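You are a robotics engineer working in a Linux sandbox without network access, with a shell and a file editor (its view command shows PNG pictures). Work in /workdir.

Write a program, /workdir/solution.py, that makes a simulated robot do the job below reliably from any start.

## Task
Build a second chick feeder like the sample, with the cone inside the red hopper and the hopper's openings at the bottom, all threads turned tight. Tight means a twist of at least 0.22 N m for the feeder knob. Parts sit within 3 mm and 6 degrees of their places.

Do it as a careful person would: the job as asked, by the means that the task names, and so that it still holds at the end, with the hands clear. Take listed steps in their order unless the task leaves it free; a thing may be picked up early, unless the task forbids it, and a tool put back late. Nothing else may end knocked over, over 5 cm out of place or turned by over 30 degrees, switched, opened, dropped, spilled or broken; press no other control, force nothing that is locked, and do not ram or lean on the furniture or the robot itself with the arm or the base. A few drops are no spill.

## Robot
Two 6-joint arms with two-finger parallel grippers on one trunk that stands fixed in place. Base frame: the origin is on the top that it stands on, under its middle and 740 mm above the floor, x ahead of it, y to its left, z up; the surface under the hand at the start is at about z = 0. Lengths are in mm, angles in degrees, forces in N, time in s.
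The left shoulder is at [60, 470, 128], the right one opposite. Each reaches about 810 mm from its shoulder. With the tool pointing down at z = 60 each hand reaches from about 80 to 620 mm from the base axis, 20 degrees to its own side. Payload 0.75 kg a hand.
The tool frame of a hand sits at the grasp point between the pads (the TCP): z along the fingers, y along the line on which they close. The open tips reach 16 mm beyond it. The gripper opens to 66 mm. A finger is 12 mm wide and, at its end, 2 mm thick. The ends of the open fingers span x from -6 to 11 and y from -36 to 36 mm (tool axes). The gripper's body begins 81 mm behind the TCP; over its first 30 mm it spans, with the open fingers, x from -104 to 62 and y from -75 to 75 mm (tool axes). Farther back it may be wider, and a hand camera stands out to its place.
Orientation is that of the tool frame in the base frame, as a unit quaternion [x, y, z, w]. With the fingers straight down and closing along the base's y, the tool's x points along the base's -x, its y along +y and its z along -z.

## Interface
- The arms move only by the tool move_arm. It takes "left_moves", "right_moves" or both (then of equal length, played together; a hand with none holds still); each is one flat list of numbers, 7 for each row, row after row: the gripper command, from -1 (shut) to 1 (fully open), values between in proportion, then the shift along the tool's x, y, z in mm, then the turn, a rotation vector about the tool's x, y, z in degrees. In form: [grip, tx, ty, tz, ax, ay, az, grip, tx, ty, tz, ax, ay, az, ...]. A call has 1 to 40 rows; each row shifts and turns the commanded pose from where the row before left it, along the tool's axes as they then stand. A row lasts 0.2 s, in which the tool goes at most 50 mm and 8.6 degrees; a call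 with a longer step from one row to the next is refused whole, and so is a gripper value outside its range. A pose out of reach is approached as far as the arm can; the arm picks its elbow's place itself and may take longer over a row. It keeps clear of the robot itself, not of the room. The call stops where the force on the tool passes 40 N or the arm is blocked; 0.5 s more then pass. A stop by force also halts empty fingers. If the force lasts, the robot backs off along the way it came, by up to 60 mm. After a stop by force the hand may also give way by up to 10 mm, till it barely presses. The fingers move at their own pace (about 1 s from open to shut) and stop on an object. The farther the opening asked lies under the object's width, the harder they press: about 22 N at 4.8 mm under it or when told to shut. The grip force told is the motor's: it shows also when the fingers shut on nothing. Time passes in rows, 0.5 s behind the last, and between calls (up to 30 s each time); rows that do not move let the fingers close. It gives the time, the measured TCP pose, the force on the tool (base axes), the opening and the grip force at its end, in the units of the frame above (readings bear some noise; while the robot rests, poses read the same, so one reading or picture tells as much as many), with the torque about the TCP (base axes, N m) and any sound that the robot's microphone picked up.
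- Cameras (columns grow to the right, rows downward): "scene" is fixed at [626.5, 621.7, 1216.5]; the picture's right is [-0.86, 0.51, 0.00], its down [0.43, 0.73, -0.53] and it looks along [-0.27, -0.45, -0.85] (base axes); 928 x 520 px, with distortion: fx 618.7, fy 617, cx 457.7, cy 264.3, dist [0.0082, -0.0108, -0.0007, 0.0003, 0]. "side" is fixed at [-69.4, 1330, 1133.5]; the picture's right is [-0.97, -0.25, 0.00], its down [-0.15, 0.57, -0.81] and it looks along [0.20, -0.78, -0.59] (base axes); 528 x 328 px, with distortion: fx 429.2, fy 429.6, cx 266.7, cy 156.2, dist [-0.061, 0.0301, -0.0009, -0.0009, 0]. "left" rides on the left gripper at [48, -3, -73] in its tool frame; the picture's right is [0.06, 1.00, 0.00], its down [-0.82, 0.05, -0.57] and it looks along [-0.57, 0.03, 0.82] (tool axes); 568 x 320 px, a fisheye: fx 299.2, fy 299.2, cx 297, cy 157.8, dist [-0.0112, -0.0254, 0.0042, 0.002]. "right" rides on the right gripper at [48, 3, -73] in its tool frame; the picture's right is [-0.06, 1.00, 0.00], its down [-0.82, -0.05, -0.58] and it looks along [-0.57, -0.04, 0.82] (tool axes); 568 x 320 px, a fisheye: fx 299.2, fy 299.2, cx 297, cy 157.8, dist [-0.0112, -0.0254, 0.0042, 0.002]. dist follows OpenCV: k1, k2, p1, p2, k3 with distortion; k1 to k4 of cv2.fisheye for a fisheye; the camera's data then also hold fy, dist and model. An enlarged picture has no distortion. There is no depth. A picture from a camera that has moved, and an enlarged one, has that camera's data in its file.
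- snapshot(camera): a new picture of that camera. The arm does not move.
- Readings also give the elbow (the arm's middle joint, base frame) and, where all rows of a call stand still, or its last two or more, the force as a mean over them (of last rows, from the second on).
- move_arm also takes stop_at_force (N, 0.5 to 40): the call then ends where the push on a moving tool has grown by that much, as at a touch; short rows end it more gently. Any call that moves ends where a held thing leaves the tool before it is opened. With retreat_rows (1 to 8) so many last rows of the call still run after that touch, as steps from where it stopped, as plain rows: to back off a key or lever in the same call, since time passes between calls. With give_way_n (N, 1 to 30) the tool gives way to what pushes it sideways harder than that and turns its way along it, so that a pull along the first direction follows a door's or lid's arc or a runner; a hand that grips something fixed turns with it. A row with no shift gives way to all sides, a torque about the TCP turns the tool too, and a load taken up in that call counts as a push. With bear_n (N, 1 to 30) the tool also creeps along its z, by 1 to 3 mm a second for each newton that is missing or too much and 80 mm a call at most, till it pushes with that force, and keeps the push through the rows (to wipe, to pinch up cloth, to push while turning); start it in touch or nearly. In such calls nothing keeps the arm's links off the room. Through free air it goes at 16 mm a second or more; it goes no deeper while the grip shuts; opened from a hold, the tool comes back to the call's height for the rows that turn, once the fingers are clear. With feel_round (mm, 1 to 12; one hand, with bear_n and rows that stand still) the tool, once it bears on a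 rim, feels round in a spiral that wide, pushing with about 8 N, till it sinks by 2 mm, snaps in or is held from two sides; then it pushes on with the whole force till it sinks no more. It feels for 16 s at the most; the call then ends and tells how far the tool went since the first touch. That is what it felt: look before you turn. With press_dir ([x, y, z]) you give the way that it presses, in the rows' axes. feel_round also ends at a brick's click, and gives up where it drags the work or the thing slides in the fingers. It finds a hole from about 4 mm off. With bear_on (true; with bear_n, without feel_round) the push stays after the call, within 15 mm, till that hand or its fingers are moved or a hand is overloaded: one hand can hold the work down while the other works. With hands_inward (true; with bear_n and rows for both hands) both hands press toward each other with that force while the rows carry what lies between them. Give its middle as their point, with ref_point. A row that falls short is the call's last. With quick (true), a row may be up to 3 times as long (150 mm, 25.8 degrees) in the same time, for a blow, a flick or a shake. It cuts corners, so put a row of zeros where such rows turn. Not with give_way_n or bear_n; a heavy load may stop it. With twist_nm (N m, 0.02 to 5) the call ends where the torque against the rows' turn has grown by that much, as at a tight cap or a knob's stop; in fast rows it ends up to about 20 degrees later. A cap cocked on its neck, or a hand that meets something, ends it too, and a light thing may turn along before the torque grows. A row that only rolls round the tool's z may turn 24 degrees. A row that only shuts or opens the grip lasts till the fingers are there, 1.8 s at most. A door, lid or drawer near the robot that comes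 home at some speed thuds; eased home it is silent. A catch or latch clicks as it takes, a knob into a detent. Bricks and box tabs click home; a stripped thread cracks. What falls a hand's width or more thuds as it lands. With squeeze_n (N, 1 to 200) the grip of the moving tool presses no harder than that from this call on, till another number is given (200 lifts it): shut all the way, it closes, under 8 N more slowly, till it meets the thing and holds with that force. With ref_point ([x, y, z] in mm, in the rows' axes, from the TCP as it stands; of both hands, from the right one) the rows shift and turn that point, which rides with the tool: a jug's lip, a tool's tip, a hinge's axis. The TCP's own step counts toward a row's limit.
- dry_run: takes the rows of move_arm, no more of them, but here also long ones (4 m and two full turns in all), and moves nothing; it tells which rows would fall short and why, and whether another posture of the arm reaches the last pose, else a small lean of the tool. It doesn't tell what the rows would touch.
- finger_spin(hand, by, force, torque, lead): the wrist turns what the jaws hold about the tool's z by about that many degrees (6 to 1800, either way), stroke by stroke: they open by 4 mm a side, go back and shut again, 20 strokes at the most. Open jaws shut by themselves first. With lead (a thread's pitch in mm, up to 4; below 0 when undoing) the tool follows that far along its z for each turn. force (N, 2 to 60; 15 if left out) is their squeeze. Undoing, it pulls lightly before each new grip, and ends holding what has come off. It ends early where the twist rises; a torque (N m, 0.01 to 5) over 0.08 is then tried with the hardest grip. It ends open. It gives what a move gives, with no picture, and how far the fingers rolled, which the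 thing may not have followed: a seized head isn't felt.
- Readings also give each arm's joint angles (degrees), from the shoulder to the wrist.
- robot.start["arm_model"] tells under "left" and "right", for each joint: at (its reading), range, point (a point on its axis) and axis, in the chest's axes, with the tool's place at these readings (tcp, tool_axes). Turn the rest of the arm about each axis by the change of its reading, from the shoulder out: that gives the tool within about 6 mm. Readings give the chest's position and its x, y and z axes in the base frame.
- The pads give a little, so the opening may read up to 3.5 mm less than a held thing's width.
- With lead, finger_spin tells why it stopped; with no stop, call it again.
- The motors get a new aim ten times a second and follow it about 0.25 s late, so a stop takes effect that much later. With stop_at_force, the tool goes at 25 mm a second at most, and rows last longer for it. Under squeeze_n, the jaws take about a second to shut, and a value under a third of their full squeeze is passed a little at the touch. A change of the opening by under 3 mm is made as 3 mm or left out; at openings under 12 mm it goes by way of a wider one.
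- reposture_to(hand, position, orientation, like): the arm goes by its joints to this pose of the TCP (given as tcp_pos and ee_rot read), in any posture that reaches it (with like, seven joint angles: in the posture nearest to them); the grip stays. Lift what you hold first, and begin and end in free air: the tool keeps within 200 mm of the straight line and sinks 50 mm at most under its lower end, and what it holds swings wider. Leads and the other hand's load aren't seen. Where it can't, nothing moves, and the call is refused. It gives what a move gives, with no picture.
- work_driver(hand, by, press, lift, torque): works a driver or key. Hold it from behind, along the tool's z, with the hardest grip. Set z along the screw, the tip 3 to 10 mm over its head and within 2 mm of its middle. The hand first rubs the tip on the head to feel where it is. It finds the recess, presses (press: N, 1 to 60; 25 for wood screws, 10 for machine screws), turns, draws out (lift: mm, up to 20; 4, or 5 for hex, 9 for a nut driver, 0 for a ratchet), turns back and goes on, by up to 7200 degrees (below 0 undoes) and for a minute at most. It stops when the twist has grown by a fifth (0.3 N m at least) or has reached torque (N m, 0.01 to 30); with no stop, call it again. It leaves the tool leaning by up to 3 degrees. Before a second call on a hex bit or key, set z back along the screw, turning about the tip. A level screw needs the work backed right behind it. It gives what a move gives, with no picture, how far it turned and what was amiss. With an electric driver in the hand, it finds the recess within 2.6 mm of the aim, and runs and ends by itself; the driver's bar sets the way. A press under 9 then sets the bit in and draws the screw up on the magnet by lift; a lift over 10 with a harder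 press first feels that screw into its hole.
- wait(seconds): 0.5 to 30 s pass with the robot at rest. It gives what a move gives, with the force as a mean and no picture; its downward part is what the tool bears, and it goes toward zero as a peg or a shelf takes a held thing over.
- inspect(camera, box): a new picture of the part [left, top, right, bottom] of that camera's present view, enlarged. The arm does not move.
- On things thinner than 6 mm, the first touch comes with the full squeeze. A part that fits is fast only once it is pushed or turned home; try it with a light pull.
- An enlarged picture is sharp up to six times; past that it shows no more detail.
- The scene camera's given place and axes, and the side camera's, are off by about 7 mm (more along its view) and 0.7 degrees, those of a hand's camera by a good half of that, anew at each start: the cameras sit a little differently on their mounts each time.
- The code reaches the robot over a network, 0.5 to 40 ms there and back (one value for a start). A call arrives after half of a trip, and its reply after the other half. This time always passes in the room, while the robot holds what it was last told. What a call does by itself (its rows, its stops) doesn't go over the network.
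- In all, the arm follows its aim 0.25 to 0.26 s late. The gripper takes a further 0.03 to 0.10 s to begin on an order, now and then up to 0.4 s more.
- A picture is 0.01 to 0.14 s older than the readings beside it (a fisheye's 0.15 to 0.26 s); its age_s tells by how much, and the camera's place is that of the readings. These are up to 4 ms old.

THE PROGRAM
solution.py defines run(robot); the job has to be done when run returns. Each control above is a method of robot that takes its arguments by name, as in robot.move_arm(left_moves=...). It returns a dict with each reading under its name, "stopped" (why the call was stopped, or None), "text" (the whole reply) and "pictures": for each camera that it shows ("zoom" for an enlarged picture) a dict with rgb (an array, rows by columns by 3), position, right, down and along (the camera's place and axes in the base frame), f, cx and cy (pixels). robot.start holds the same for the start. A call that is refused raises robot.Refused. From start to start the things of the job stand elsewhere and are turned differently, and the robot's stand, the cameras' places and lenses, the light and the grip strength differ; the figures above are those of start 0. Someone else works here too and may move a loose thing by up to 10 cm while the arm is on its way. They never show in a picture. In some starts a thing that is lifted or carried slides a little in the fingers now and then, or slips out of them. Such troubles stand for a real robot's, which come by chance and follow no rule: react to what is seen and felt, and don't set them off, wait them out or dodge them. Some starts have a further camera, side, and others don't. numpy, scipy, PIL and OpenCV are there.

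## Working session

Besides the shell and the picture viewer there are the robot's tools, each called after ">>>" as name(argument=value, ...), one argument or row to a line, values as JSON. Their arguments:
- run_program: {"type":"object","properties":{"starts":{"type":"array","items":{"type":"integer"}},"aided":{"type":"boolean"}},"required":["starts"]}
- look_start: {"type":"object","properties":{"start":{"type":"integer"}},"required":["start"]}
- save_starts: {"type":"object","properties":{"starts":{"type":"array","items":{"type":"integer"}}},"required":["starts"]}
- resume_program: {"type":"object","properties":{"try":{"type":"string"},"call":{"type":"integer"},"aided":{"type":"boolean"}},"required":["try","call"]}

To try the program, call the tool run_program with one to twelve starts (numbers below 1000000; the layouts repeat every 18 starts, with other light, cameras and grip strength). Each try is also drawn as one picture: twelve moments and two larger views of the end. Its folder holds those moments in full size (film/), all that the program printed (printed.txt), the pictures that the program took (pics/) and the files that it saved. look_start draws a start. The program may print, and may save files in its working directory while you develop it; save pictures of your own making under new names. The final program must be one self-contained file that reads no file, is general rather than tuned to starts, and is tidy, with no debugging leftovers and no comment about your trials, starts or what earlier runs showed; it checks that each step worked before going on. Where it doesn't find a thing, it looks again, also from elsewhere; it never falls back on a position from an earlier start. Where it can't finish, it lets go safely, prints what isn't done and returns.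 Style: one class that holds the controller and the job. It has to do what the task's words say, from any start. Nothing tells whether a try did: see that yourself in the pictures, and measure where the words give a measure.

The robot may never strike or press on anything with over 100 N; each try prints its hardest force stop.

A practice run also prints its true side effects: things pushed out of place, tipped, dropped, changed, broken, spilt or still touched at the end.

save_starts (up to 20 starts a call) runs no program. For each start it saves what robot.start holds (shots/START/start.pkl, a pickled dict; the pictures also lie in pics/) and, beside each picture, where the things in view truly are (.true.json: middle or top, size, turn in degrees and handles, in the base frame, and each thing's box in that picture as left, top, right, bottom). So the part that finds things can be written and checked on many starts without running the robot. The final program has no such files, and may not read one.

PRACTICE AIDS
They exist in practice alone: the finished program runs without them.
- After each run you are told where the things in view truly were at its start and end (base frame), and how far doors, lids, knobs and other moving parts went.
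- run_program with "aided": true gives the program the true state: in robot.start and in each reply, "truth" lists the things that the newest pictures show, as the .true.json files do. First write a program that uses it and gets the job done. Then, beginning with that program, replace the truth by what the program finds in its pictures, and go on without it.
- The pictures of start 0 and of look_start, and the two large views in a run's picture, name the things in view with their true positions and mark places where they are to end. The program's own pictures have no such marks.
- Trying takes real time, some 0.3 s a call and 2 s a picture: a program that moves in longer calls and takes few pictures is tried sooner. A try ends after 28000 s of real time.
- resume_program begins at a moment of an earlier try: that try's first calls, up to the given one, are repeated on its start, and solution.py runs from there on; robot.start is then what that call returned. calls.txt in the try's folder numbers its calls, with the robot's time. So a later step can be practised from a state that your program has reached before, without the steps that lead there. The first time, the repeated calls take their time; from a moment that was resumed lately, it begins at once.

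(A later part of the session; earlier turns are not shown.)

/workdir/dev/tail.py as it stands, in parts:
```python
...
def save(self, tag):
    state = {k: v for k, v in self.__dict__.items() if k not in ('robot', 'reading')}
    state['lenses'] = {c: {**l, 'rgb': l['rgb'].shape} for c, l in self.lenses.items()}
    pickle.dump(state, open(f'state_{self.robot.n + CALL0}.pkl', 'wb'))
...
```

```bash
cd /workdir; cat src/z_job.py
```

```text
    # ---- making room and bringing things within reach

    def worker(self):
        return self.nearest_first(self.things["dish"][:3, 3])[0]

    def free_spots(self, radius, without):
        """Spots on the table where something that wide has room, with how much room it has."""
        spots = box_points((120, -480, 0), (440, 480, 0), 10)[::2, :2]
        x, y, size = np.array(self.obstacles(without)).T[:3]
        return spots, (np.hypot(spots[:, :1] - x, spots[:, 1:] - y) - size).min(1) - radius

    def awkwardness(self, spot):
        """How far a dish at this spot lies beyond the arms' easy reach."""
        away = {hand: self.distance(hand, spot) for hand in HANDS}
        limits = [3 * (min(away.values()) - 495), 190 - length(spot)]
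        for name, limit, needed in (("rack", 510, self.slots), ("ring", 600, True)):
            if needed and name in self.things:
                limits.append(away[self.nearest_first(self.things[name][:3, 3])[0]] - limit)
        return np.maximum(limits, 0).sum()

    def place_dish(self):
        """Carries the dish, just off the table, to where the arms can work on it, if it isn't there."""
        dish = self.things["dish"]
        here = dish[:2, 3]
        if self.awkwardness(here) < 45:
            return
        spots, room = self.free_spots(85, dish)
        columns = self.obstacles(dish)
        costs = [self.awkwardness(spot) + 0.05 * length(spot - here) + max(0, 35 - gap)
                 for spot, gap in zip(spots, room)]
        wanted = min(clearance(np.array([[*here, 10]]), columns) - 1, 85 + 10)
        over_tube = 33 * any(part == "tube" for part, _ in self.fitted)
        takes = [self.way_to_take(hand, "dish", dish, moved(grip, (0, 0, over_tube)))
                 for grip in grips_on("dish") for hand in HANDS]
        for index in np.argsort(costs):
            spot = spots[index]
            if costs[index] > self.awkwardness(here) - 15:
                return
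            if room[index] < 10 or clearance(np.linspace((*here, 10), (*spot, 10), 30), columns) < wanted:
                continue
            for take in (take for take in takes if take.room >= 6):
                heading = take.heading + self.bearing(take.hand, spot) - self.bearing(take.hand, here)
                leave = self.best_heading(take.hand, upright(*spot), take.grip, (0, way_in("dish")), (),
                                          GRIPS["dish"].opening, columns, [heading])
                if leave.room >= 6:
                    self.pick("dish", take, lift=6)
                    self.put_down(take.hand, upright(*spot, 0, heading))
                    self.calibrate(take.hand, 4, new_spot=True)
                    return self.calibrate(OTHER[take.hand], 4)

    # ---- fitting a part

    def next_seat(self, name):
        """Where on the dish the part belongs; bars fill the holes from the far side on."""
        if name != "bar":
            return upright(z=SEAT[name])
        taken = [place[:2, 3] for part, place in self.fitted if part == "bar"]
        free = [socket for socket in SOCKETS if all(length(socket - other) > 1 for other in taken)]
        hand = self.nearest_first(self.things["rack"][:3, 3])[0]
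        socket = max(free, key=lambda socket: self.distance(hand, carry(self.things["dish"], (*socket, 0))))
        return upright(*socket, SEAT[name])

    def plan(self, name, seat):
        """The best way to take the part such that the same hand can fit it at the seat, or None."""
        pose, grips, plans = self.things.get(name), grips_on(name), []
        for hand in HANDS:
            poses = [pose]
            if pose is None:
                poses = [min(map(self.slot_pose, self.slots), key=lambda slot: self.distance(hand, slot[:3, 3]))]
            elif is_fallen(name, pose):
                poses = [pose, pose @ end_over_end(name)] if name == "bar" else []  # other parts are stood up first
                grips = [grip for grip in all_grips_on(name) if can_stand(name, grip)]
            for rank, grip in enumerate(grips):
                for take in (self.way_to_take(hand, name, each, grip) for each in poses):
                    if take.room < (0 if self.is_over(name, take.pose, seat) else 3):
                        continue
                    twist = twist_of(take.pose, spun(take.pose, take.heading)[:3, 0])
                    for short in (0, 10, 20, 30, 40) if name == "cone" else (0,):
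                        fitting = self.way_to_seat(hand, name, seat, grip, twist, short)
                        if fitting.room > LEAST_ROOM[name]:
                            merit = take.merit + fitting.merit - 10 * rank / len(grips) - short / 5
                            plans.append(altered(take, merit=merit, short=short))
        return max(plans, key=lambda plan: plan.merit, default=None)

    def is_over(self, name, pose, seat):
        """Whether the part has found its way in, to whatever depth."""
        return length(pose[:2, 3] - seat[:2, 3]) < max(8, SOLIDS[name].profile[0, 0]) and lean_of(pose) < 20

    def fetch(self, name, seat):
        """Gets the part into a hand that can fit it, and tells which hand that is."""
        plan = self.plan(name, seat)
        in_reach = any(self.way_to_seat(self.worker(), name, seat, grip).room > -np.inf for grip in grips_on(name))
        for step in range(3):
            pose = self.things.get(name)
            if plan or pose is None or not in_reach:
                break
            if self.is_over(name, pose, seat) or (step and not is_fallen(name, pose)):
                break
            self.restage(name)
            plan = self.plan(name, seat)
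        if plan is None:
            self.things.pop(name, None)
            self.dish_is_placed = False
            raise Setback(f"no hand can fit the {name}")
        lift = 32
        if self.is_over(name, plan.pose, seat):
            lift = 0 if name == "knob" else max(ENTRY[name] + 24 - plan.pose[2, 3], 12)
        self.pick(name, plan, lift)
        return plan.hand

    def watch(self, hand):
        """Has the other hand's camera measure the dish and the held part against each other."""
        held, observer = self.arms[hand].held, OTHER[hand]
        dish = self.measure(observer, "dish", self.things["dish"])
        guess = self.tool(hand) @ held.pose
        part = dish and self.measure(observer, held.name, guess, 8, (6, 6, 6, 4, 4, 4), own=guess)
        if not part:
            return False
        self.things["dish"], held.pose = dish.pose, invert(self.tool(hand)) @ part.pose
        return True

    def mate(self, hand, local):
        """Sets the held part onto its seat."""
        held = self.arms[hand].held
        name, seat = held.name, self.things["dish"] @ local
        choice = self.way_to_seat(hand, name, seat, held.grip, held.twist, held.short)
        grip_suits = name == "bar" or any(np.allclose(held.grip, grip) for grip in grips_on(name))
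        if choice.room < LEAST_ROOM[name] or not grip_suits:
            self.put_aside(hand)
            raise Setback(f"the {hand} hand can't fit the {name} as it holds it")
        turn = choice.heading + held.twist - yaw_of(seat)

        def over(height, aside=0):
            seat = self.things["dish"] @ local
            place = upright(*seat[:2, 3], seat[2, 3] + height - local[2, 3], yaw_of(seat) + turn)
            return place @ frame(position=(0, aside, 0)) @ invert(held.pose)

        self.make_way(hand, seat[:3, 3])
        if name == "bar":
            self.travel(hand, over(ENTRY[name] + 22))
        else:
            asides = [0] if name == "ring" else np.array([1, -1]) * (SOLIDS[name].radius + 28)
            self.travel(hand, max((over(ROD_TOP + 20, aside) for aside in asides),
                                  key=lambda pose: self.joints_for(hand, pose)[2]))
        for attempt in range(5):
            self.check_hold(hand)
            if name == "ring" or attempt > (name != "bar") or (name == "bar" and lean_of(held.grip) < 142):
                if not (self.face(OTHER[hand], seat[:3, 3], 300, alone=False) and self.watch(hand)):
                    self.locate(hand, "dish", self.things["dish"])
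            elif name == "bar" or not attempt:
                self.locate(hand, "dish", self.things["dish"])
            if name != "bar" and not attempt:
                self.glide(hand, over(ROD_TOP + 22), 8)
            if name in ("ring", "tube"):
                self.glide(hand, over(ENTRY[name] + 26), 6)
            self.glide(hand, over(ENTRY[name] + 13), 4)
            if name == "ring":
                self.watch(hand)
            self.advance(hand, over(ENTRY[name] + 1), held.pose[:3, 3])
            if self.advance(hand, over(ENTRY[name] - 6), held.pose[:3, 3], slack=0.5, push=7) < 2:
                gap = self.seat(hand, over(local[2, 3] + held.short))
                held.seated = name != "bar" or gap > -2.2 or attempt > 1  # a bar that goes too deep has swung aside
                if held.seated:
                    return
            self.glide(hand, over(ENTRY[name] + 24), 4)
        raise Setback(f"the {name} doesn't find its way in")

    def seat(self, hand, goal):
        """Lowers a part that has found its way in, rocking it where it catches. Returns the gap that is left."""
        arm, held = self.arms[hand], self.arms[hand].held
        foot, held.seated = held.pose[:3, 3], True
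        if held.name == "knob":
            return self.advance(hand, goal, foot, slack=1, push=5)
        for rocking in (0, 3, 4, 5):
            if rocking:
                for angle in np.array([1, -2, 2, -2, 1]) * rocking * (0.4 if held.name == "ring" else 1):
                    self.roll(hand, arm.aim[5] + angle)
            gap = (carry(self.tool(hand), foot) - carry(goal, foot))[2]
            if gap > 1.5 and self.push(hand) < 16:
                gap = self.advance(hand, goal, foot, 10, slack=1.2, beyond=0 if held.short else 1.5, push=6)
            if gap < 1.5:
                break
        return gap

    def is_seated(self, hand, name, local):
        """Whether the hand's camera shows the part on its seat."""
        seat = self.things["dish"] @ local
        play = 6 if name == "knob" else 1.5  # the dish may shift while the knob is turned
        found = self.measure(hand, name, seat, 5 + play, (play, play, 8, 2, 2, 2), own=seat, least=0.62)
        return bool(found) and -5 < found.pose[2, 3] - seat[2, 3] < 3

    # ---- the knob

    def regrip(self, hand, angle, deepest=4.5):
        """Lets the knob go, rolls to the angle and takes it again where it now stands."""
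        arm = self.arms[hand]
        knob = self.tool(hand) @ arm.held.pose
        self.follow(hand, [self.joints(hand)], touching=True)
        self.set_opening(hand, GRIPS["knob"].opening)
        self.roll(hand, angle)
        found = self.measure(hand, "knob", knob, 8, (6, 6, 6, 0.6, 0.6, 1), own=self.tool(hand) @ arm.held.pose)
        if found:
            knob = upright(*found.pose[:3, 3], yaw_of(self.tool(hand)) + 180)
            self.things["dish"][:2, 3] = knob[:2, 3]
            goal = knob @ arm.held.grip
            miss = goal[:3, 3] - self.tool(hand)[:3, 3]
            if length(miss[:2]) > 3 or miss[2] > deepest:
                for height in (20, 9):
                    self.glide(hand, moved(goal, (0, 0, height)), 4)
            self.advance(hand, goal, (0, 0, PINCH))
        self.set_opening(hand, 0)
        arm.held.pose = invert(self.tool(hand)) @ knob

    def twist_home(self, hand):
        """Turns the seated knob in small steps, bearing on it to keep the dish still. Returns the twist."""
        arm, widths = self.arms[hand], {}
        self.regrip(hand, -60, deepest=2)
        lowest = (self.tool(hand) @ arm.held.pose @ arm.held.grip)[2, 3] - 7
        for angle in (-49, -38, -27, None):
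            widths[arm.aim[5]] = self.width(hand)
            self.set_opening(hand, 42)
            self.roll(hand, min(widths, key=widths.get) - 6 if angle is None else angle)
            self.set_opening(hand, 0)
        twists = [0.0, 0.0]
        while len(twists) < 25 and min(twists[-2:]) < FULL_TWIST and self.tool(hand)[2, 3] > lowest:
            for _ in range(5):
                if self.push(hand) < 9 and self.tool(hand)[2, 3] > lowest:
                    self.shift_aim(hand, 1.3 * DOWN)
            self.roll(hand, arm.aim[5] + 3)
            twists.append(self.reading[hand + "_moment"][2])
            if self.width(hand) > min(widths.values()) + 1.3 and len(twists) > 6:
                break
        self.roll(hand, arm.aim[5] - 3)
        return np.sort(twists)[-2]

    def tighten(self, hand):
        """Runs the knob down its thread, stroke by stroke, and turns it tight."""
        self.park(OTHER[hand])
        wanted = FULL_TWIST
        for _ in range(18):
            if not self.roll(hand, 150, twist_nm=SEATED_TWIST) or self.reading[hand + "_moment"][2] > 0.14:
                if self.twist_home(hand) >= wanted:
                    return
                wanted = max(wanted - 0.025, LEAST_TWIST)
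            self.regrip(hand, -150)
        raise Setback("the knob doesn't come tight")

    # ---- finding a part again

    def is_missing(self, name):
        spare_bars = len(self.slots) >= ORDER[len(self.fitted):].count("bar")
        return name not in self.things and not (name == "bar" and spare_bars)

    def look_at_seat(self, name, local):
        """Whether the part is on its seat. If it is caught above it, notes where."""
        seat = self.things["dish"] @ local
        for hand in self.nearest_first(seat[:3, 3]):
            if not self.face(hand, carry(seat, (0, 0, SOLIDS[name].height / 2)), 240, tilts=(20, 40, 0)):
                continue
            dish = self.measure(hand, "dish", self.things["dish"])  # the part may hide too much of it
            if dish:
                self.things["dish"], seat = dish.pose, dish.pose @ local
            if name != "knob" and self.is_seated(hand, name, local):
                return True
            guess, *others = [seat @ pose for pose in caught_poses(name)]
            found = self.measure(hand, name, guess, 20, (5, 5, 15, 6, 6, 10), TURNS.get(name, (0,)), seat, others, 0.7)
            lowest = seat[2, 3] + (-5 if name == "knob" else 2)
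            if found and found.pose[2, 3] > lowest and (name == "tube" or self.is_over(name, found.pose, seat)):
                self.things[name] = found.pose
                break
        return False

    def bars_are_seated(self):
        """Looks at each fitted bar, with the ring out of the way; one that is gone counts as not fitted."""
        ring = self.things["ring"]
        if self.is_over("ring", ring, self.things["dish"]):
            return True
        if lean_of(ring) > 4 or ring[2, 3] > 5:
            self.restage("ring")
        self.fitted = [(name, local) for name, local in self.fitted if name != "bar" or self.look_at_seat(name, local)]
        self.bars_in_doubt = False
        return ORDER[len(self.fitted)] == "ring"

    def look_at_rack(self):
        """Notes the bars that stand in slots which were thought empty."""
        hand = self.nearest_first(self.things["rack"][:3, 3])[0]
        if self.face(hand, carry(self.things["rack"], (0, 0, 50)), 300):
            for slot in [slot for slot in RACK_SLOTS.tolist() if slot not in self.slots]:
                pose = self.slot_pose(slot)
                if self.measure(hand, "bar", pose, 4, (3, 3, 1.2, 1, 1, 1), own=pose, least=0.7):
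                    self.slots.append(slot)

    def find(self, name, local):
        """Looks for a part that is missing, nearest places first. True if it turns out to be on its seat."""
        last = self.last_places.get(name)
        away = {thing: np.inf if last is None else length((last - self.things[thing][:3, 3])[:2])
                for thing in ("dish", "rack")}
        if away["dish"] < 130 and self.look_at_seat(name, local):
            return True
        if name == "bar" and self.is_missing(name) and away["rack"] < 140:
            self.look_at_rack()
        if not self.is_missing(name):
            return False
        for hand in self.tour(last):
            view = self.look(hand)
            fallen, found = self.find_fallen(hand, view, name), self.find_standing(hand, view, name)
            if fallen and (not found or fallen.score > found.score + 0.08):
                found = self.confirm(hand, name, fallen)
            if found:
                reverse = is_reversed(found.view, name, found.pose)
                self.things[name] = found.pose @ end_over_end(name) if reverse else found.pose
                return False
        del self.things["dish"]
        raise Setback(f"the {name} can't be found")

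    # ---- the whole job

    def survey(self):
        """Calibrates both arms on the dish and finds all the things on the table."""
        for hand in HANDS:
            self.bend_elbow(hand)
        self.require("dish")
        for hand in self.nearest_first(self.things["dish"][:3, 3]):
            self.calibrate(hand, 8)
        self.search(["sample", "ring", "rack", "tube", "lid", "cone", "knob"])
        self.require("rack")
        self.surveyed = True

    def release(self):
        """Frees a hand whose part has left it or is on the dish already."""
        for hand, arm in self.arms.items():
            if arm.held and (arm.held.seated or arm.held.name == "dish" or not self.is_holding(hand)):
                self.bars_in_doubt = any(name == "bar" for name, _ in self.fitted)
                self.let_go(hand, arm.held.name)

    def install(self, name, local):
        """One go at fitting a part, from wherever it is: on the table, in a hand or lost."""
        self.release()
        hand = next((hand for hand in HANDS if self.arms[hand].held), None)
        if "dish" not in self.things and name in ("cone", "bar", "ring"):
            self.dish_is_placed = False
        self.require("dish")
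        if hand is None:
            if not self.dish_is_placed:
                self.place_dish()
                self.dish_is_placed = True
            if self.is_missing(name) and self.find(name, local):
                return self.fitted.append((name, local))
            if name == "ring" and self.bars_in_doubt and not self.bars_are_seated():
                return
            hand = self.fetch(name, self.things["dish"] @ local)
        if not self.arms[hand].held.seated:
            self.mate(hand, local)
        if name == "knob":
            self.tighten(hand)
        self.let_go(hand, name)
        if not self.is_seated(hand, name, local):
            raise Setback(f"the {name} isn't seen on its seat")
        self.fitted.append((name, local))

    def withdraw(self, hand):
        """Puts down what the hand still holds and draws it back."""
        self.release()
        if self.arms[hand].held:
            self.require("dish")
            self.put_aside(hand)
        self.park(hand)

    def give_up(self, hand):
        """Lowers what the hand holds onto whatever is under it, lets it go and draws back."""
        held = self.arms[hand].held
        if held:
            goal = moved(self.tool(hand), carry(self.tool(hand), self.hull(hand))[:, 2].min() * DOWN)
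            self.advance(hand, goal, held.pose[:3, 3], 8)
            self.let_go(hand, held.name)
        self.park(hand)

    def persist(self, step, *arguments):
        """Goes at a step till it works; False if it doesn't."""
        setbacks = []
        while len(setbacks) < PATIENCE and all(setbacks.count(kind) < 4 for kind in setbacks):
            self.unrest = 4 * (len(setbacks) - len(set(setbacks)))
            try:
                step(*arguments)
                return True
            except (Setback, self.robot.Refused, np.linalg.LinAlgError) as setback:
                setbacks.append(str(setback))
                print(f"Setback: {setback}.")
        return False

    def build(self):
        going = self.persist(self.survey)
        for _ in range(2 * len(ORDER)):
            if going and len(self.fitted) < len(ORDER):
                name = ORDER[len(self.fitted)]
                going = self.persist(self.install, name, self.next_seat(name))
        for hand in HANDS:
            if not self.persist(self.withdraw, hand):
                self.persist(self.give_up, hand)
        left = ORDER[len(self.fitted):]
        print(f"Not done. Still to fit: {', '.join(left)}." if left else "The feeder is built and its knob is tight.")


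def run(robot):
    FeederBuilder(robot).build()
```

```bash
cd /workdir; cat src/e_handle.py; cat runs/056_start119/calls.txt | cut -c1-140 | sed -n 60,200p
```

```text
    # ---- choosing how to take a part

    def best_heading(self, hand, pose, grip, backs, lifts, opening, columns, headings=None):
        """How to turn the pose for the tool to have the most room: in the grip, drawn back from it and lifted."""
        hull, bearing = hand_points(opening), self.bearing(hand, pose[:3, 3])
        best = SimpleNamespace(merit=-np.inf, room=-np.inf, heading=0.0, hand=hand, pose=pose, grip=grip, short=0.0)
        for heading in bearing + np.arange(-180, 180, 15) if headings is None else headings:
            tool = spun(pose, heading) @ grip
            tools = [backed(tool, back) for back in backs] + [moved(tool, (0, 0, lift)) for lift in lifts]
            if not all(clears_table(each, opening) and self.reaches(hand, each, 2) for each in tools):
                continue
            room = min(clearance(carry(each, hull), columns) for each in tools)
            strain = abs(wrap(np.degrees(np.arctan2(-tool[0, 1], tool[1, 1])) - bearing)) / 40
            strain += max(0, 50 - min(self.joints_for(hand, each)[2] for each in tools)) / 4
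            strain += 8 * abs(tool[2, 1]) + max(0, 130 - lean_of(tool)) / 3 + self.random.uniform(0, self.unrest)
            merit = min(room, 14) - strain
            if merit > best.merit and all(clearance(carry(each, hull), MAST) > 3
                                          for each in self.rising(hand, backed(tool, backs[-1]), SAFE_HEIGHT + 30)):
                best = altered(best, merit=merit, room=room, heading=heading)
        return best

    def way_to_take(self, hand, name, pose, grip):
        """The best heading at which to take, or to leave, the part in that pose."""
        columns = self.obstacles(self.things.get(name, pose))
        if name == "dish":
            columns += columns_of(name, pose)[:2]
            columns += [each for part, place in self.fitted for each in columns_of(part, moved(pose @ place, 6 * DOWN))]
        backs = 0, 20, way_in(name) + 35
        return self.best_heading(hand, pose, grip, backs, (35,), opening_for(name, pose, grip), columns)

    def way_to_seat(self, hand, name, seat, grip, twist=0.0, short=0.0):
        """The best heading at which to fit the part. The ring only goes on where its holes meet the bars."""
        top = (ENTRY[name] if name == "bar" else ROD_TOP) + 14 - seat[2, 3] - short
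        headings = yaw_of(self.things["dish"]) - twist + SOCKET_STEP * np.arange(7) if name == "ring" else None
        return self.best_heading(hand, moved(seat, (0, 0, short)), grip, (0, way_in(name)), (top / 2, top),
                                 min(width_in(name, grip) + 6, OPEN), self.obstacles(self.things.get(name)), headings)

    # ---- taking and holding

    def pick(self, name, take, lift=32.0):
        """Takes the part in the way that was chosen, from where the pictures on the way in show it."""
        hand, pose, arm, back = take.hand, take.pose, self.arms[take.hand], way_in(name)
        way = spun(pose, take.heading)[:3, 0]

        def grasp(distance):
            return backed(turned_to(pose, way) @ take.grip, distance)

        if name in self.things:
            self.things[name] = pose
        self.set_opening(hand, opening_for(name, pose, take.grip))
        self.make_way(hand, pose[:3, 3])
        self.travel(hand, grasp(back + 35))
        pose = self.locate(hand, name, pose)
        for distance in (back + 18, back + 6):
            self.glide(hand, grasp(distance), 6)
        pose = self.locate(hand, name, pose)
        if self.advance(hand, grasp(0), (0, 0, PINCH), 8, grasp(0)[:3, 2]) > 4:
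            self.let_go(hand, name)
            raise Setback(f"the fingers didn't get round the {name}")
        self.set_opening(hand, 0)
        part = pose if SOLIDS[name].sockets else turned_to(pose, way)
        arm.held = SimpleNamespace(name=name, pose=invert(self.tool(hand)) @ part, grip=take.grip, short=take.short,
                                   twist=twist_of(part, way), seated=not lift)
        if not self.is_holding(hand):
            self.let_go(hand, name)
            raise Setback(f"the fingers didn't close on the {name}")
        self.forget(name, pose)
        if lift:
            self.glide(hand, moved(self.tool(hand), (0, 0, lift)), 4)

    def forget(self, name, pose):
        """Notes that the part no longer stands at that pose."""
        self.last_places[name] = pose[:3, 3]
        if self.things.pop(name, None) is None:
            self.slots.remove(min(self.slots, key=lambda slot: length(self.slot_pose(slot)[:3, 3] - pose[:3, 3])))

    def slot_pose(self, slot):
        return self.things["rack"] @ upright(*slot, RACK_FOOT)

    def locate(self, hand, name, pose):
        """The pose of a part that should be near this one, from a new picture."""
        racked = name not in self.things
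        if racked:
            found = self.measure(hand, name, pose, 5, (6, 6, 1.2, 1, 1, 1), own=pose)
        elif name == "dish":
            found = self.measure(hand, name, pose, least=0.58 if len(self.fitted) <= ORDER.index("ring") else 0.5)
        elif lean_of(pose) > 4 or pose[2, 3] > 5:
            found = self.measure(hand, name, pose, 8, np.divide(ANYHOW, 2))
        else:
            found = self.measure(hand, name, pose)
            found = found if found and (found.score > 0.85 or self.is_credible(name, found, 0.25)) else None
        if found is None:
            self.forget(name, pose)
            raise Setback(f"the {name} isn't where it was")
        if racked:
            shift = found.pose[:3, 3] - pose[:3, 3]
            self.things["rack"] = moved(self.things["rack"], shift)
            return moved(pose, shift)
        if name in self.last_places and lean_of(found.pose) < 20 and is_reversed(found.view, name, found.pose):
            self.things[name] = found.pose @ end_over_end(name)
            raise Setback(f"the {name} stands upside down")
        self.things[name] = found.pose
        return found.pose

    def check_hold(self, hand):
        """Measures how the part sits between the fingers."""
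        arm = self.arms[hand]
        model, part = part_model(arm.held.name), SOLIDS[arm.held.name]
        middle = carry(arm.held.pose, model.middle)
        view = self.look(hand, carry(self.tool(hand), middle), max(part.radius, part.height / 3) + 12)
        view.camera = arm.mount
        guesses = [turned_about(arm.held.pose, (0, 0, PINCH), (0, swing, 0)) for swing in (0, 2.5, -2.5, 5, -5, 9, -9)]
        found = best_fit(view, model, guesses, (4, 1.5, 4, 2, 6, 2), 6)
        if found.score > 0.5:
            arm.held.pose = found.pose

    def let_go(self, hand, name):
        """Takes the push off, opens the fingers and draws them off the part."""
        held, self.arms[hand].held = self.arms[hand].held, None
        self.last_places[name] = carry(self.tool(hand), held.pose[:3, 3] if held else (0, 0, 0))
        self.follow(hand, [self.joints(hand)], touching=True)
        if not self.arms[hand].opening:
            self.set_opening(hand, self.width(hand) + 9)
        self.glide(hand, backed(self.tool(hand), way_in(name)), 6)

    # ---- setting down

    def put_down(self, hand, place):
        """Sets the held part down in that pose."""
        held = self.arms[hand].held
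        place = place @ upright(yaw=held.twist)
        if held.name == "dish":
            self.glide(hand, moved(place @ invert(held.pose), (0, 0, 7)), 6)
        else:
            over = 30 + RACK_TOP * (held.name == "bar")
            self.travel(hand, moved(place @ invert(held.pose), (0, 0, over)))
            self.check_hold(hand)
            self.glide(hand, moved(place @ invert(held.pose), (0, 0, over - 18)), 5)
        if self.advance(hand, place @ invert(held.pose), held.pose[:3, 3], slack=1, beyond=4, push=6) > 10:
            self.bad_spots.append(column(place[:2, 3], 30, 0, 10))
            raise Setback(f"the {held.name} can't be set down there")
        self.let_go(hand, held.name)
        self.things[held.name] = place

    def places_for(self, hand, name, standing):
        """Poses in which to leave a part, best first: roomy, and in reach of this hand and the one at the dish."""
        if name == "bar" and standing:
            return [self.slot_pose(slot) for slot in RACK_SLOTS.tolist() if slot not in self.slots]
        origin, worker = self.things.get(name, self.tool(hand)), self.worker() if standing or name == "bar" else hand
        spots, room = self.free_spots(max(SOLIDS[name].radius, 0 if standing else SOLIDS[name].height / 2 + 20), origin)
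        costs = [max(0, self.distance(worker, spot) - 470) + max(0, self.distance(hand, spot) - 560)
                 + 0.1 * length(spot - origin[:2, 3]) + 2 * max(0, 55 - gap) for spot, gap in zip(spots, room)]
        spots = [spots[index] for index in np.argsort(costs)[:900:8] if room[index] > 12]
        if standing:
            return [upright(*spot) for spot in spots]
        return [upright(*spot, 0, yaw) @ resting_poses(name)[1] for spot in spots[::10] for yaw in range(0, 360, 40)]

    def is_handy(self, name, pose):
        """Whether the hand at the dish can take the part, or some hand can stand it up for that one."""
        hands, grips = [self.worker()], grips_on(name)
        if is_fallen(name, pose):
            hands = hands if name == "bar" else HANDS
            grips = [grip for grip in all_grips_on(name) if can_stand(name, grip)][:11]
        takes = (self.way_to_take(hand, name, pose, grip) for hand in hands for grip in grips)
        return any(take.room > 6 and take.merit > 5 * is_fallen(name, pose) for take in takes)

    def put_aside(self, hand):
        """Sets the held part down at a free place, standing if the grip allows it."""
        held = self.arms[hand].held
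        for standing in (True, False) if can_stand(held.name, held.grip) else (False,):
            for place in self.places_for(hand, held.name, standing):
                leave = self.way_to_take(hand, held.name, place, held.grip)
                if leave.room > 5:
                    return self.put_down(hand, spun(place, leave.heading))
        raise Setback(f"there is no place to put the {held.name}")

    def restage(self, name):
        """Stands a part where the hand at the dish can take it; failing that, lays it such that it can be stood up."""
        pose, grips = self.things[name], all_grips_on(name)
        takes = [self.way_to_take(hand, name, pose, grip) for grip in grips for hand in HANDS]
        ranked = sorted(enumerate(takes), key=lambda entry: 3 * entry[0] / len(takes) - entry[1].merit)
        for standing, least_room in [(False, -2)] if name == "bar" else [(True, 2), (not is_fallen(name, pose), -2)]:
            usable = [take for _, take in ranked
                      if take.room > least_room and (can_stand(name, take.grip) or not standing)]
            for hand in dict.fromkeys(take.hand for take in usable):
                for place in self.places_for(hand, name, standing):
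                    for take in [take for take in usable if take.hand == hand][:4]:
                        leave = self.way_to_take(hand, name, place, take.grip)
                        if leave.room > 10 and leave.merit > 5 * (not standing) and self.is_handy(name, place):
                            self.pick(name, take)
                            return self.put_down(hand, spun(place, leave.heading))
        self.forget(name, pose)
        raise Setback(f"no hand can get at the {name}")

60 108.3 s inspect
61 109.1 s inspect
62 109.6 s inspect
63 114.2 s move_arm
64 114.2 s snapshot
65 114.3 s inspect
66 115.0 s inspect
67 118.9 s move_arm
68 125.9 s move_arm
69 125.9 s inspect
70 127.9 s move_arm
71 129.6 s move_arm
72 129.6 s inspect
73 131.1 s move_arm
74 132.4 s move_arm
75 133.5 s move_arm
76 134.4 s move_arm
77 135.3 s move_arm
78 136.2 s move_arm
79 137.5 s move_arm
80 140.4 s move_arm
81 146.2 s move_arm
82 146.2 s inspect
83 146.8 s inspect
84 149.7 s move_arm
85 151.4 s move_arm
86 152.3 s move_arm
87 153.2 s move_arm
88 154.1 s move_arm
89 155.0 s move_arm
90 155.9 s move_arm
91 156.8 s move_arm
92 157.7 s move_arm
93 159.0 s move_arm
94 160.3 s move_arm
95 161.6 s move_arm
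96 162.9 s move_arm
97 164.2 s move_arm
98 165.5 s move_arm
99 166.8 s move_arm
100 168.1 s move_arm
101 169.4 s move_arm
102 170.7 s move_arm
103 172.0 s move_arm
104 173.3 s move_arm
105 174.6 s move_arm
106 175.7 s move_arm
107 176.8 s move_arm
108 177.7 s move_arm
109 178.6 s move_arm
110 179.5 s move_arm
111 180.4 s move_arm
112 181.3 s move_arm
113 182.2 s move_arm
114 183.1 s move_arm
115 184.6 s move_arm
116 186.7 s move_arm
117 186.8 s inspect
118 188.9 s move_arm
119 194.2 s move_arm
120 194.2 s inspect
121 196.2 s move_arm
122 197.9 s move_arm
123 197.9 s inspect
124 200.3 s move_arm
125 201.7 s move_arm
126 201.7 s inspect
127 204.4 s move_arm
128 206.3 s move_arm
129 206.3 s inspect
130 208.3 s move_arm
131 209.8 s move_arm
132 209.8 s inspect
133 212.2 s move_arm
134 213.7 s move_arm
135 213.7 s inspect
136 216.4 s move_arm
137 218.3 s move_arm
138 218.3 s inspect
139 220.8 s move_arm
140 222.1 s move_arm
141 222.1 s inspect
142 224.9 s move_arm
143 226.8 s move_arm
144 226.8 s inspect
145 228.8 s move_arm
146 230.3 s move_arm
147 230.3 s inspect
148 234.9 s move_arm
```

View /workdir/runs/056_start119/film.png

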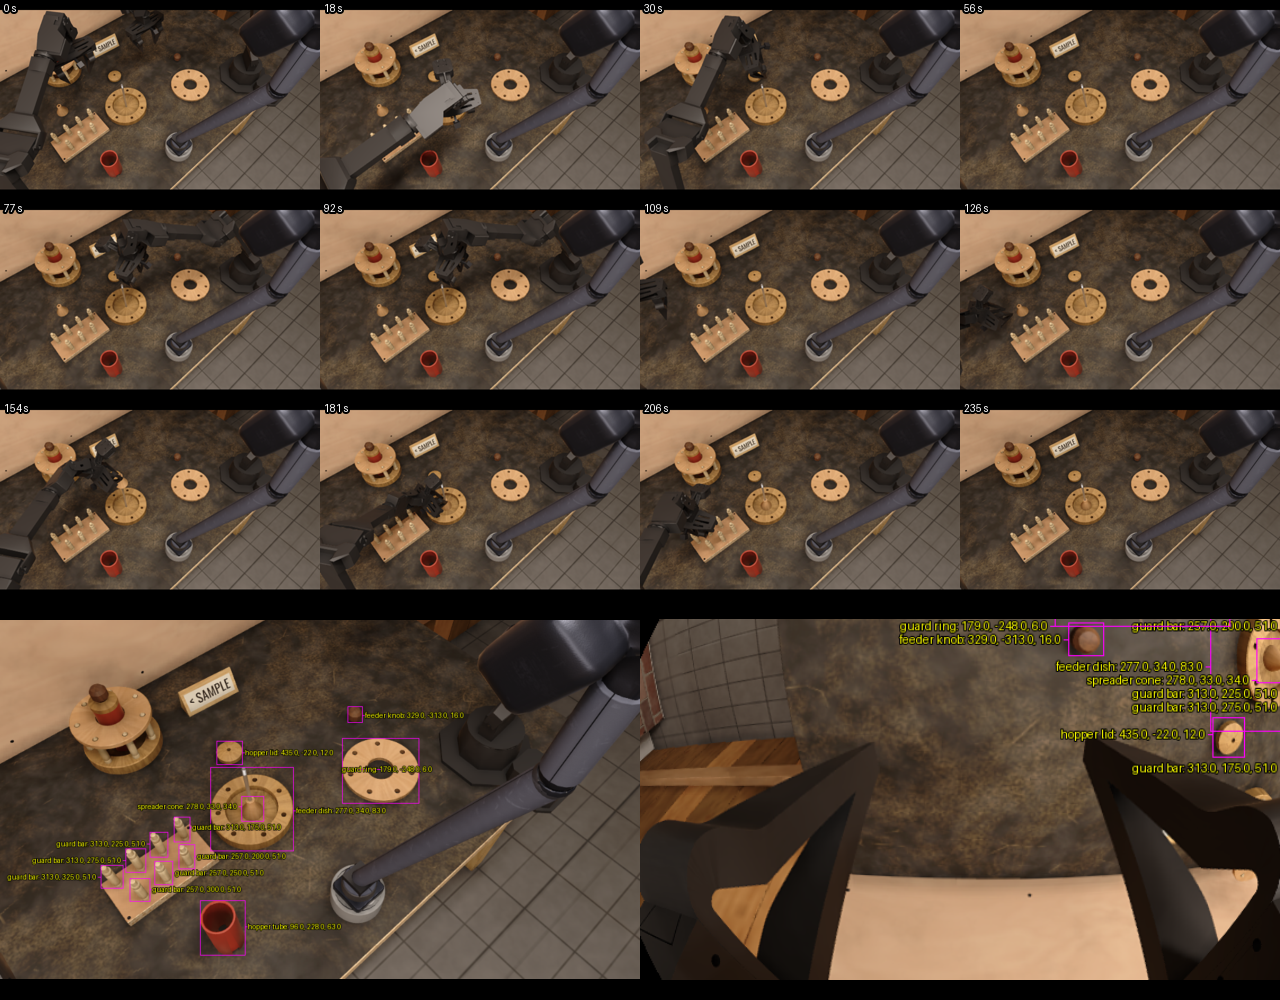

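```bash
cd /workdir; ls runs/056_start119/pics | grep png | tail -32 | tr '\n' ' '; python3 - <<'E'
from PIL import Image, ImageDraw
import glob
fs=sorted(glob.glob('runs/056_start119/pics/*.png'))
sel=[f for f in fs if int(f.split('/')[-1][:3])>=64]
W=320;H=200
cols=6
im=Image.new('RGB',(W*cols,H*((len(sel)+cols-1)//cols)))
for i,f in enumerate(sel):
    a=Image.open(f).convert('RGB');a.thumbnail((W,H));ImageDraw.Draw(a).text((2,2),f.split('/')[-1],fill='yellow');im.paste(a,(i%cols*W,i//cols*H))
im.save('v/m.png')
E
```

```text
057_zoom.png 060_zoom.png 064_left.png 065_zoom.png 066_zoom.png 067_zoom.png 069_zoom.png 070_zoom.png 071_zoom.png 072_zoom.png 074_left.png 075_zoom.png 076_zoom.png 078_zoom.png 080_left.png 081_zoom.png 082_zoom.png 087_zoom.png 090_zoom.png 102_zoom.png 103_zoom.png 141_zoom.png 145_zoom.png 148_zoom.png 151_zoom.png 155_zoom.png 158_zoom.png 161_zoom.png 165_zoom.png 168_zoom.png 171_zoom.png 175_zoom.png 
```

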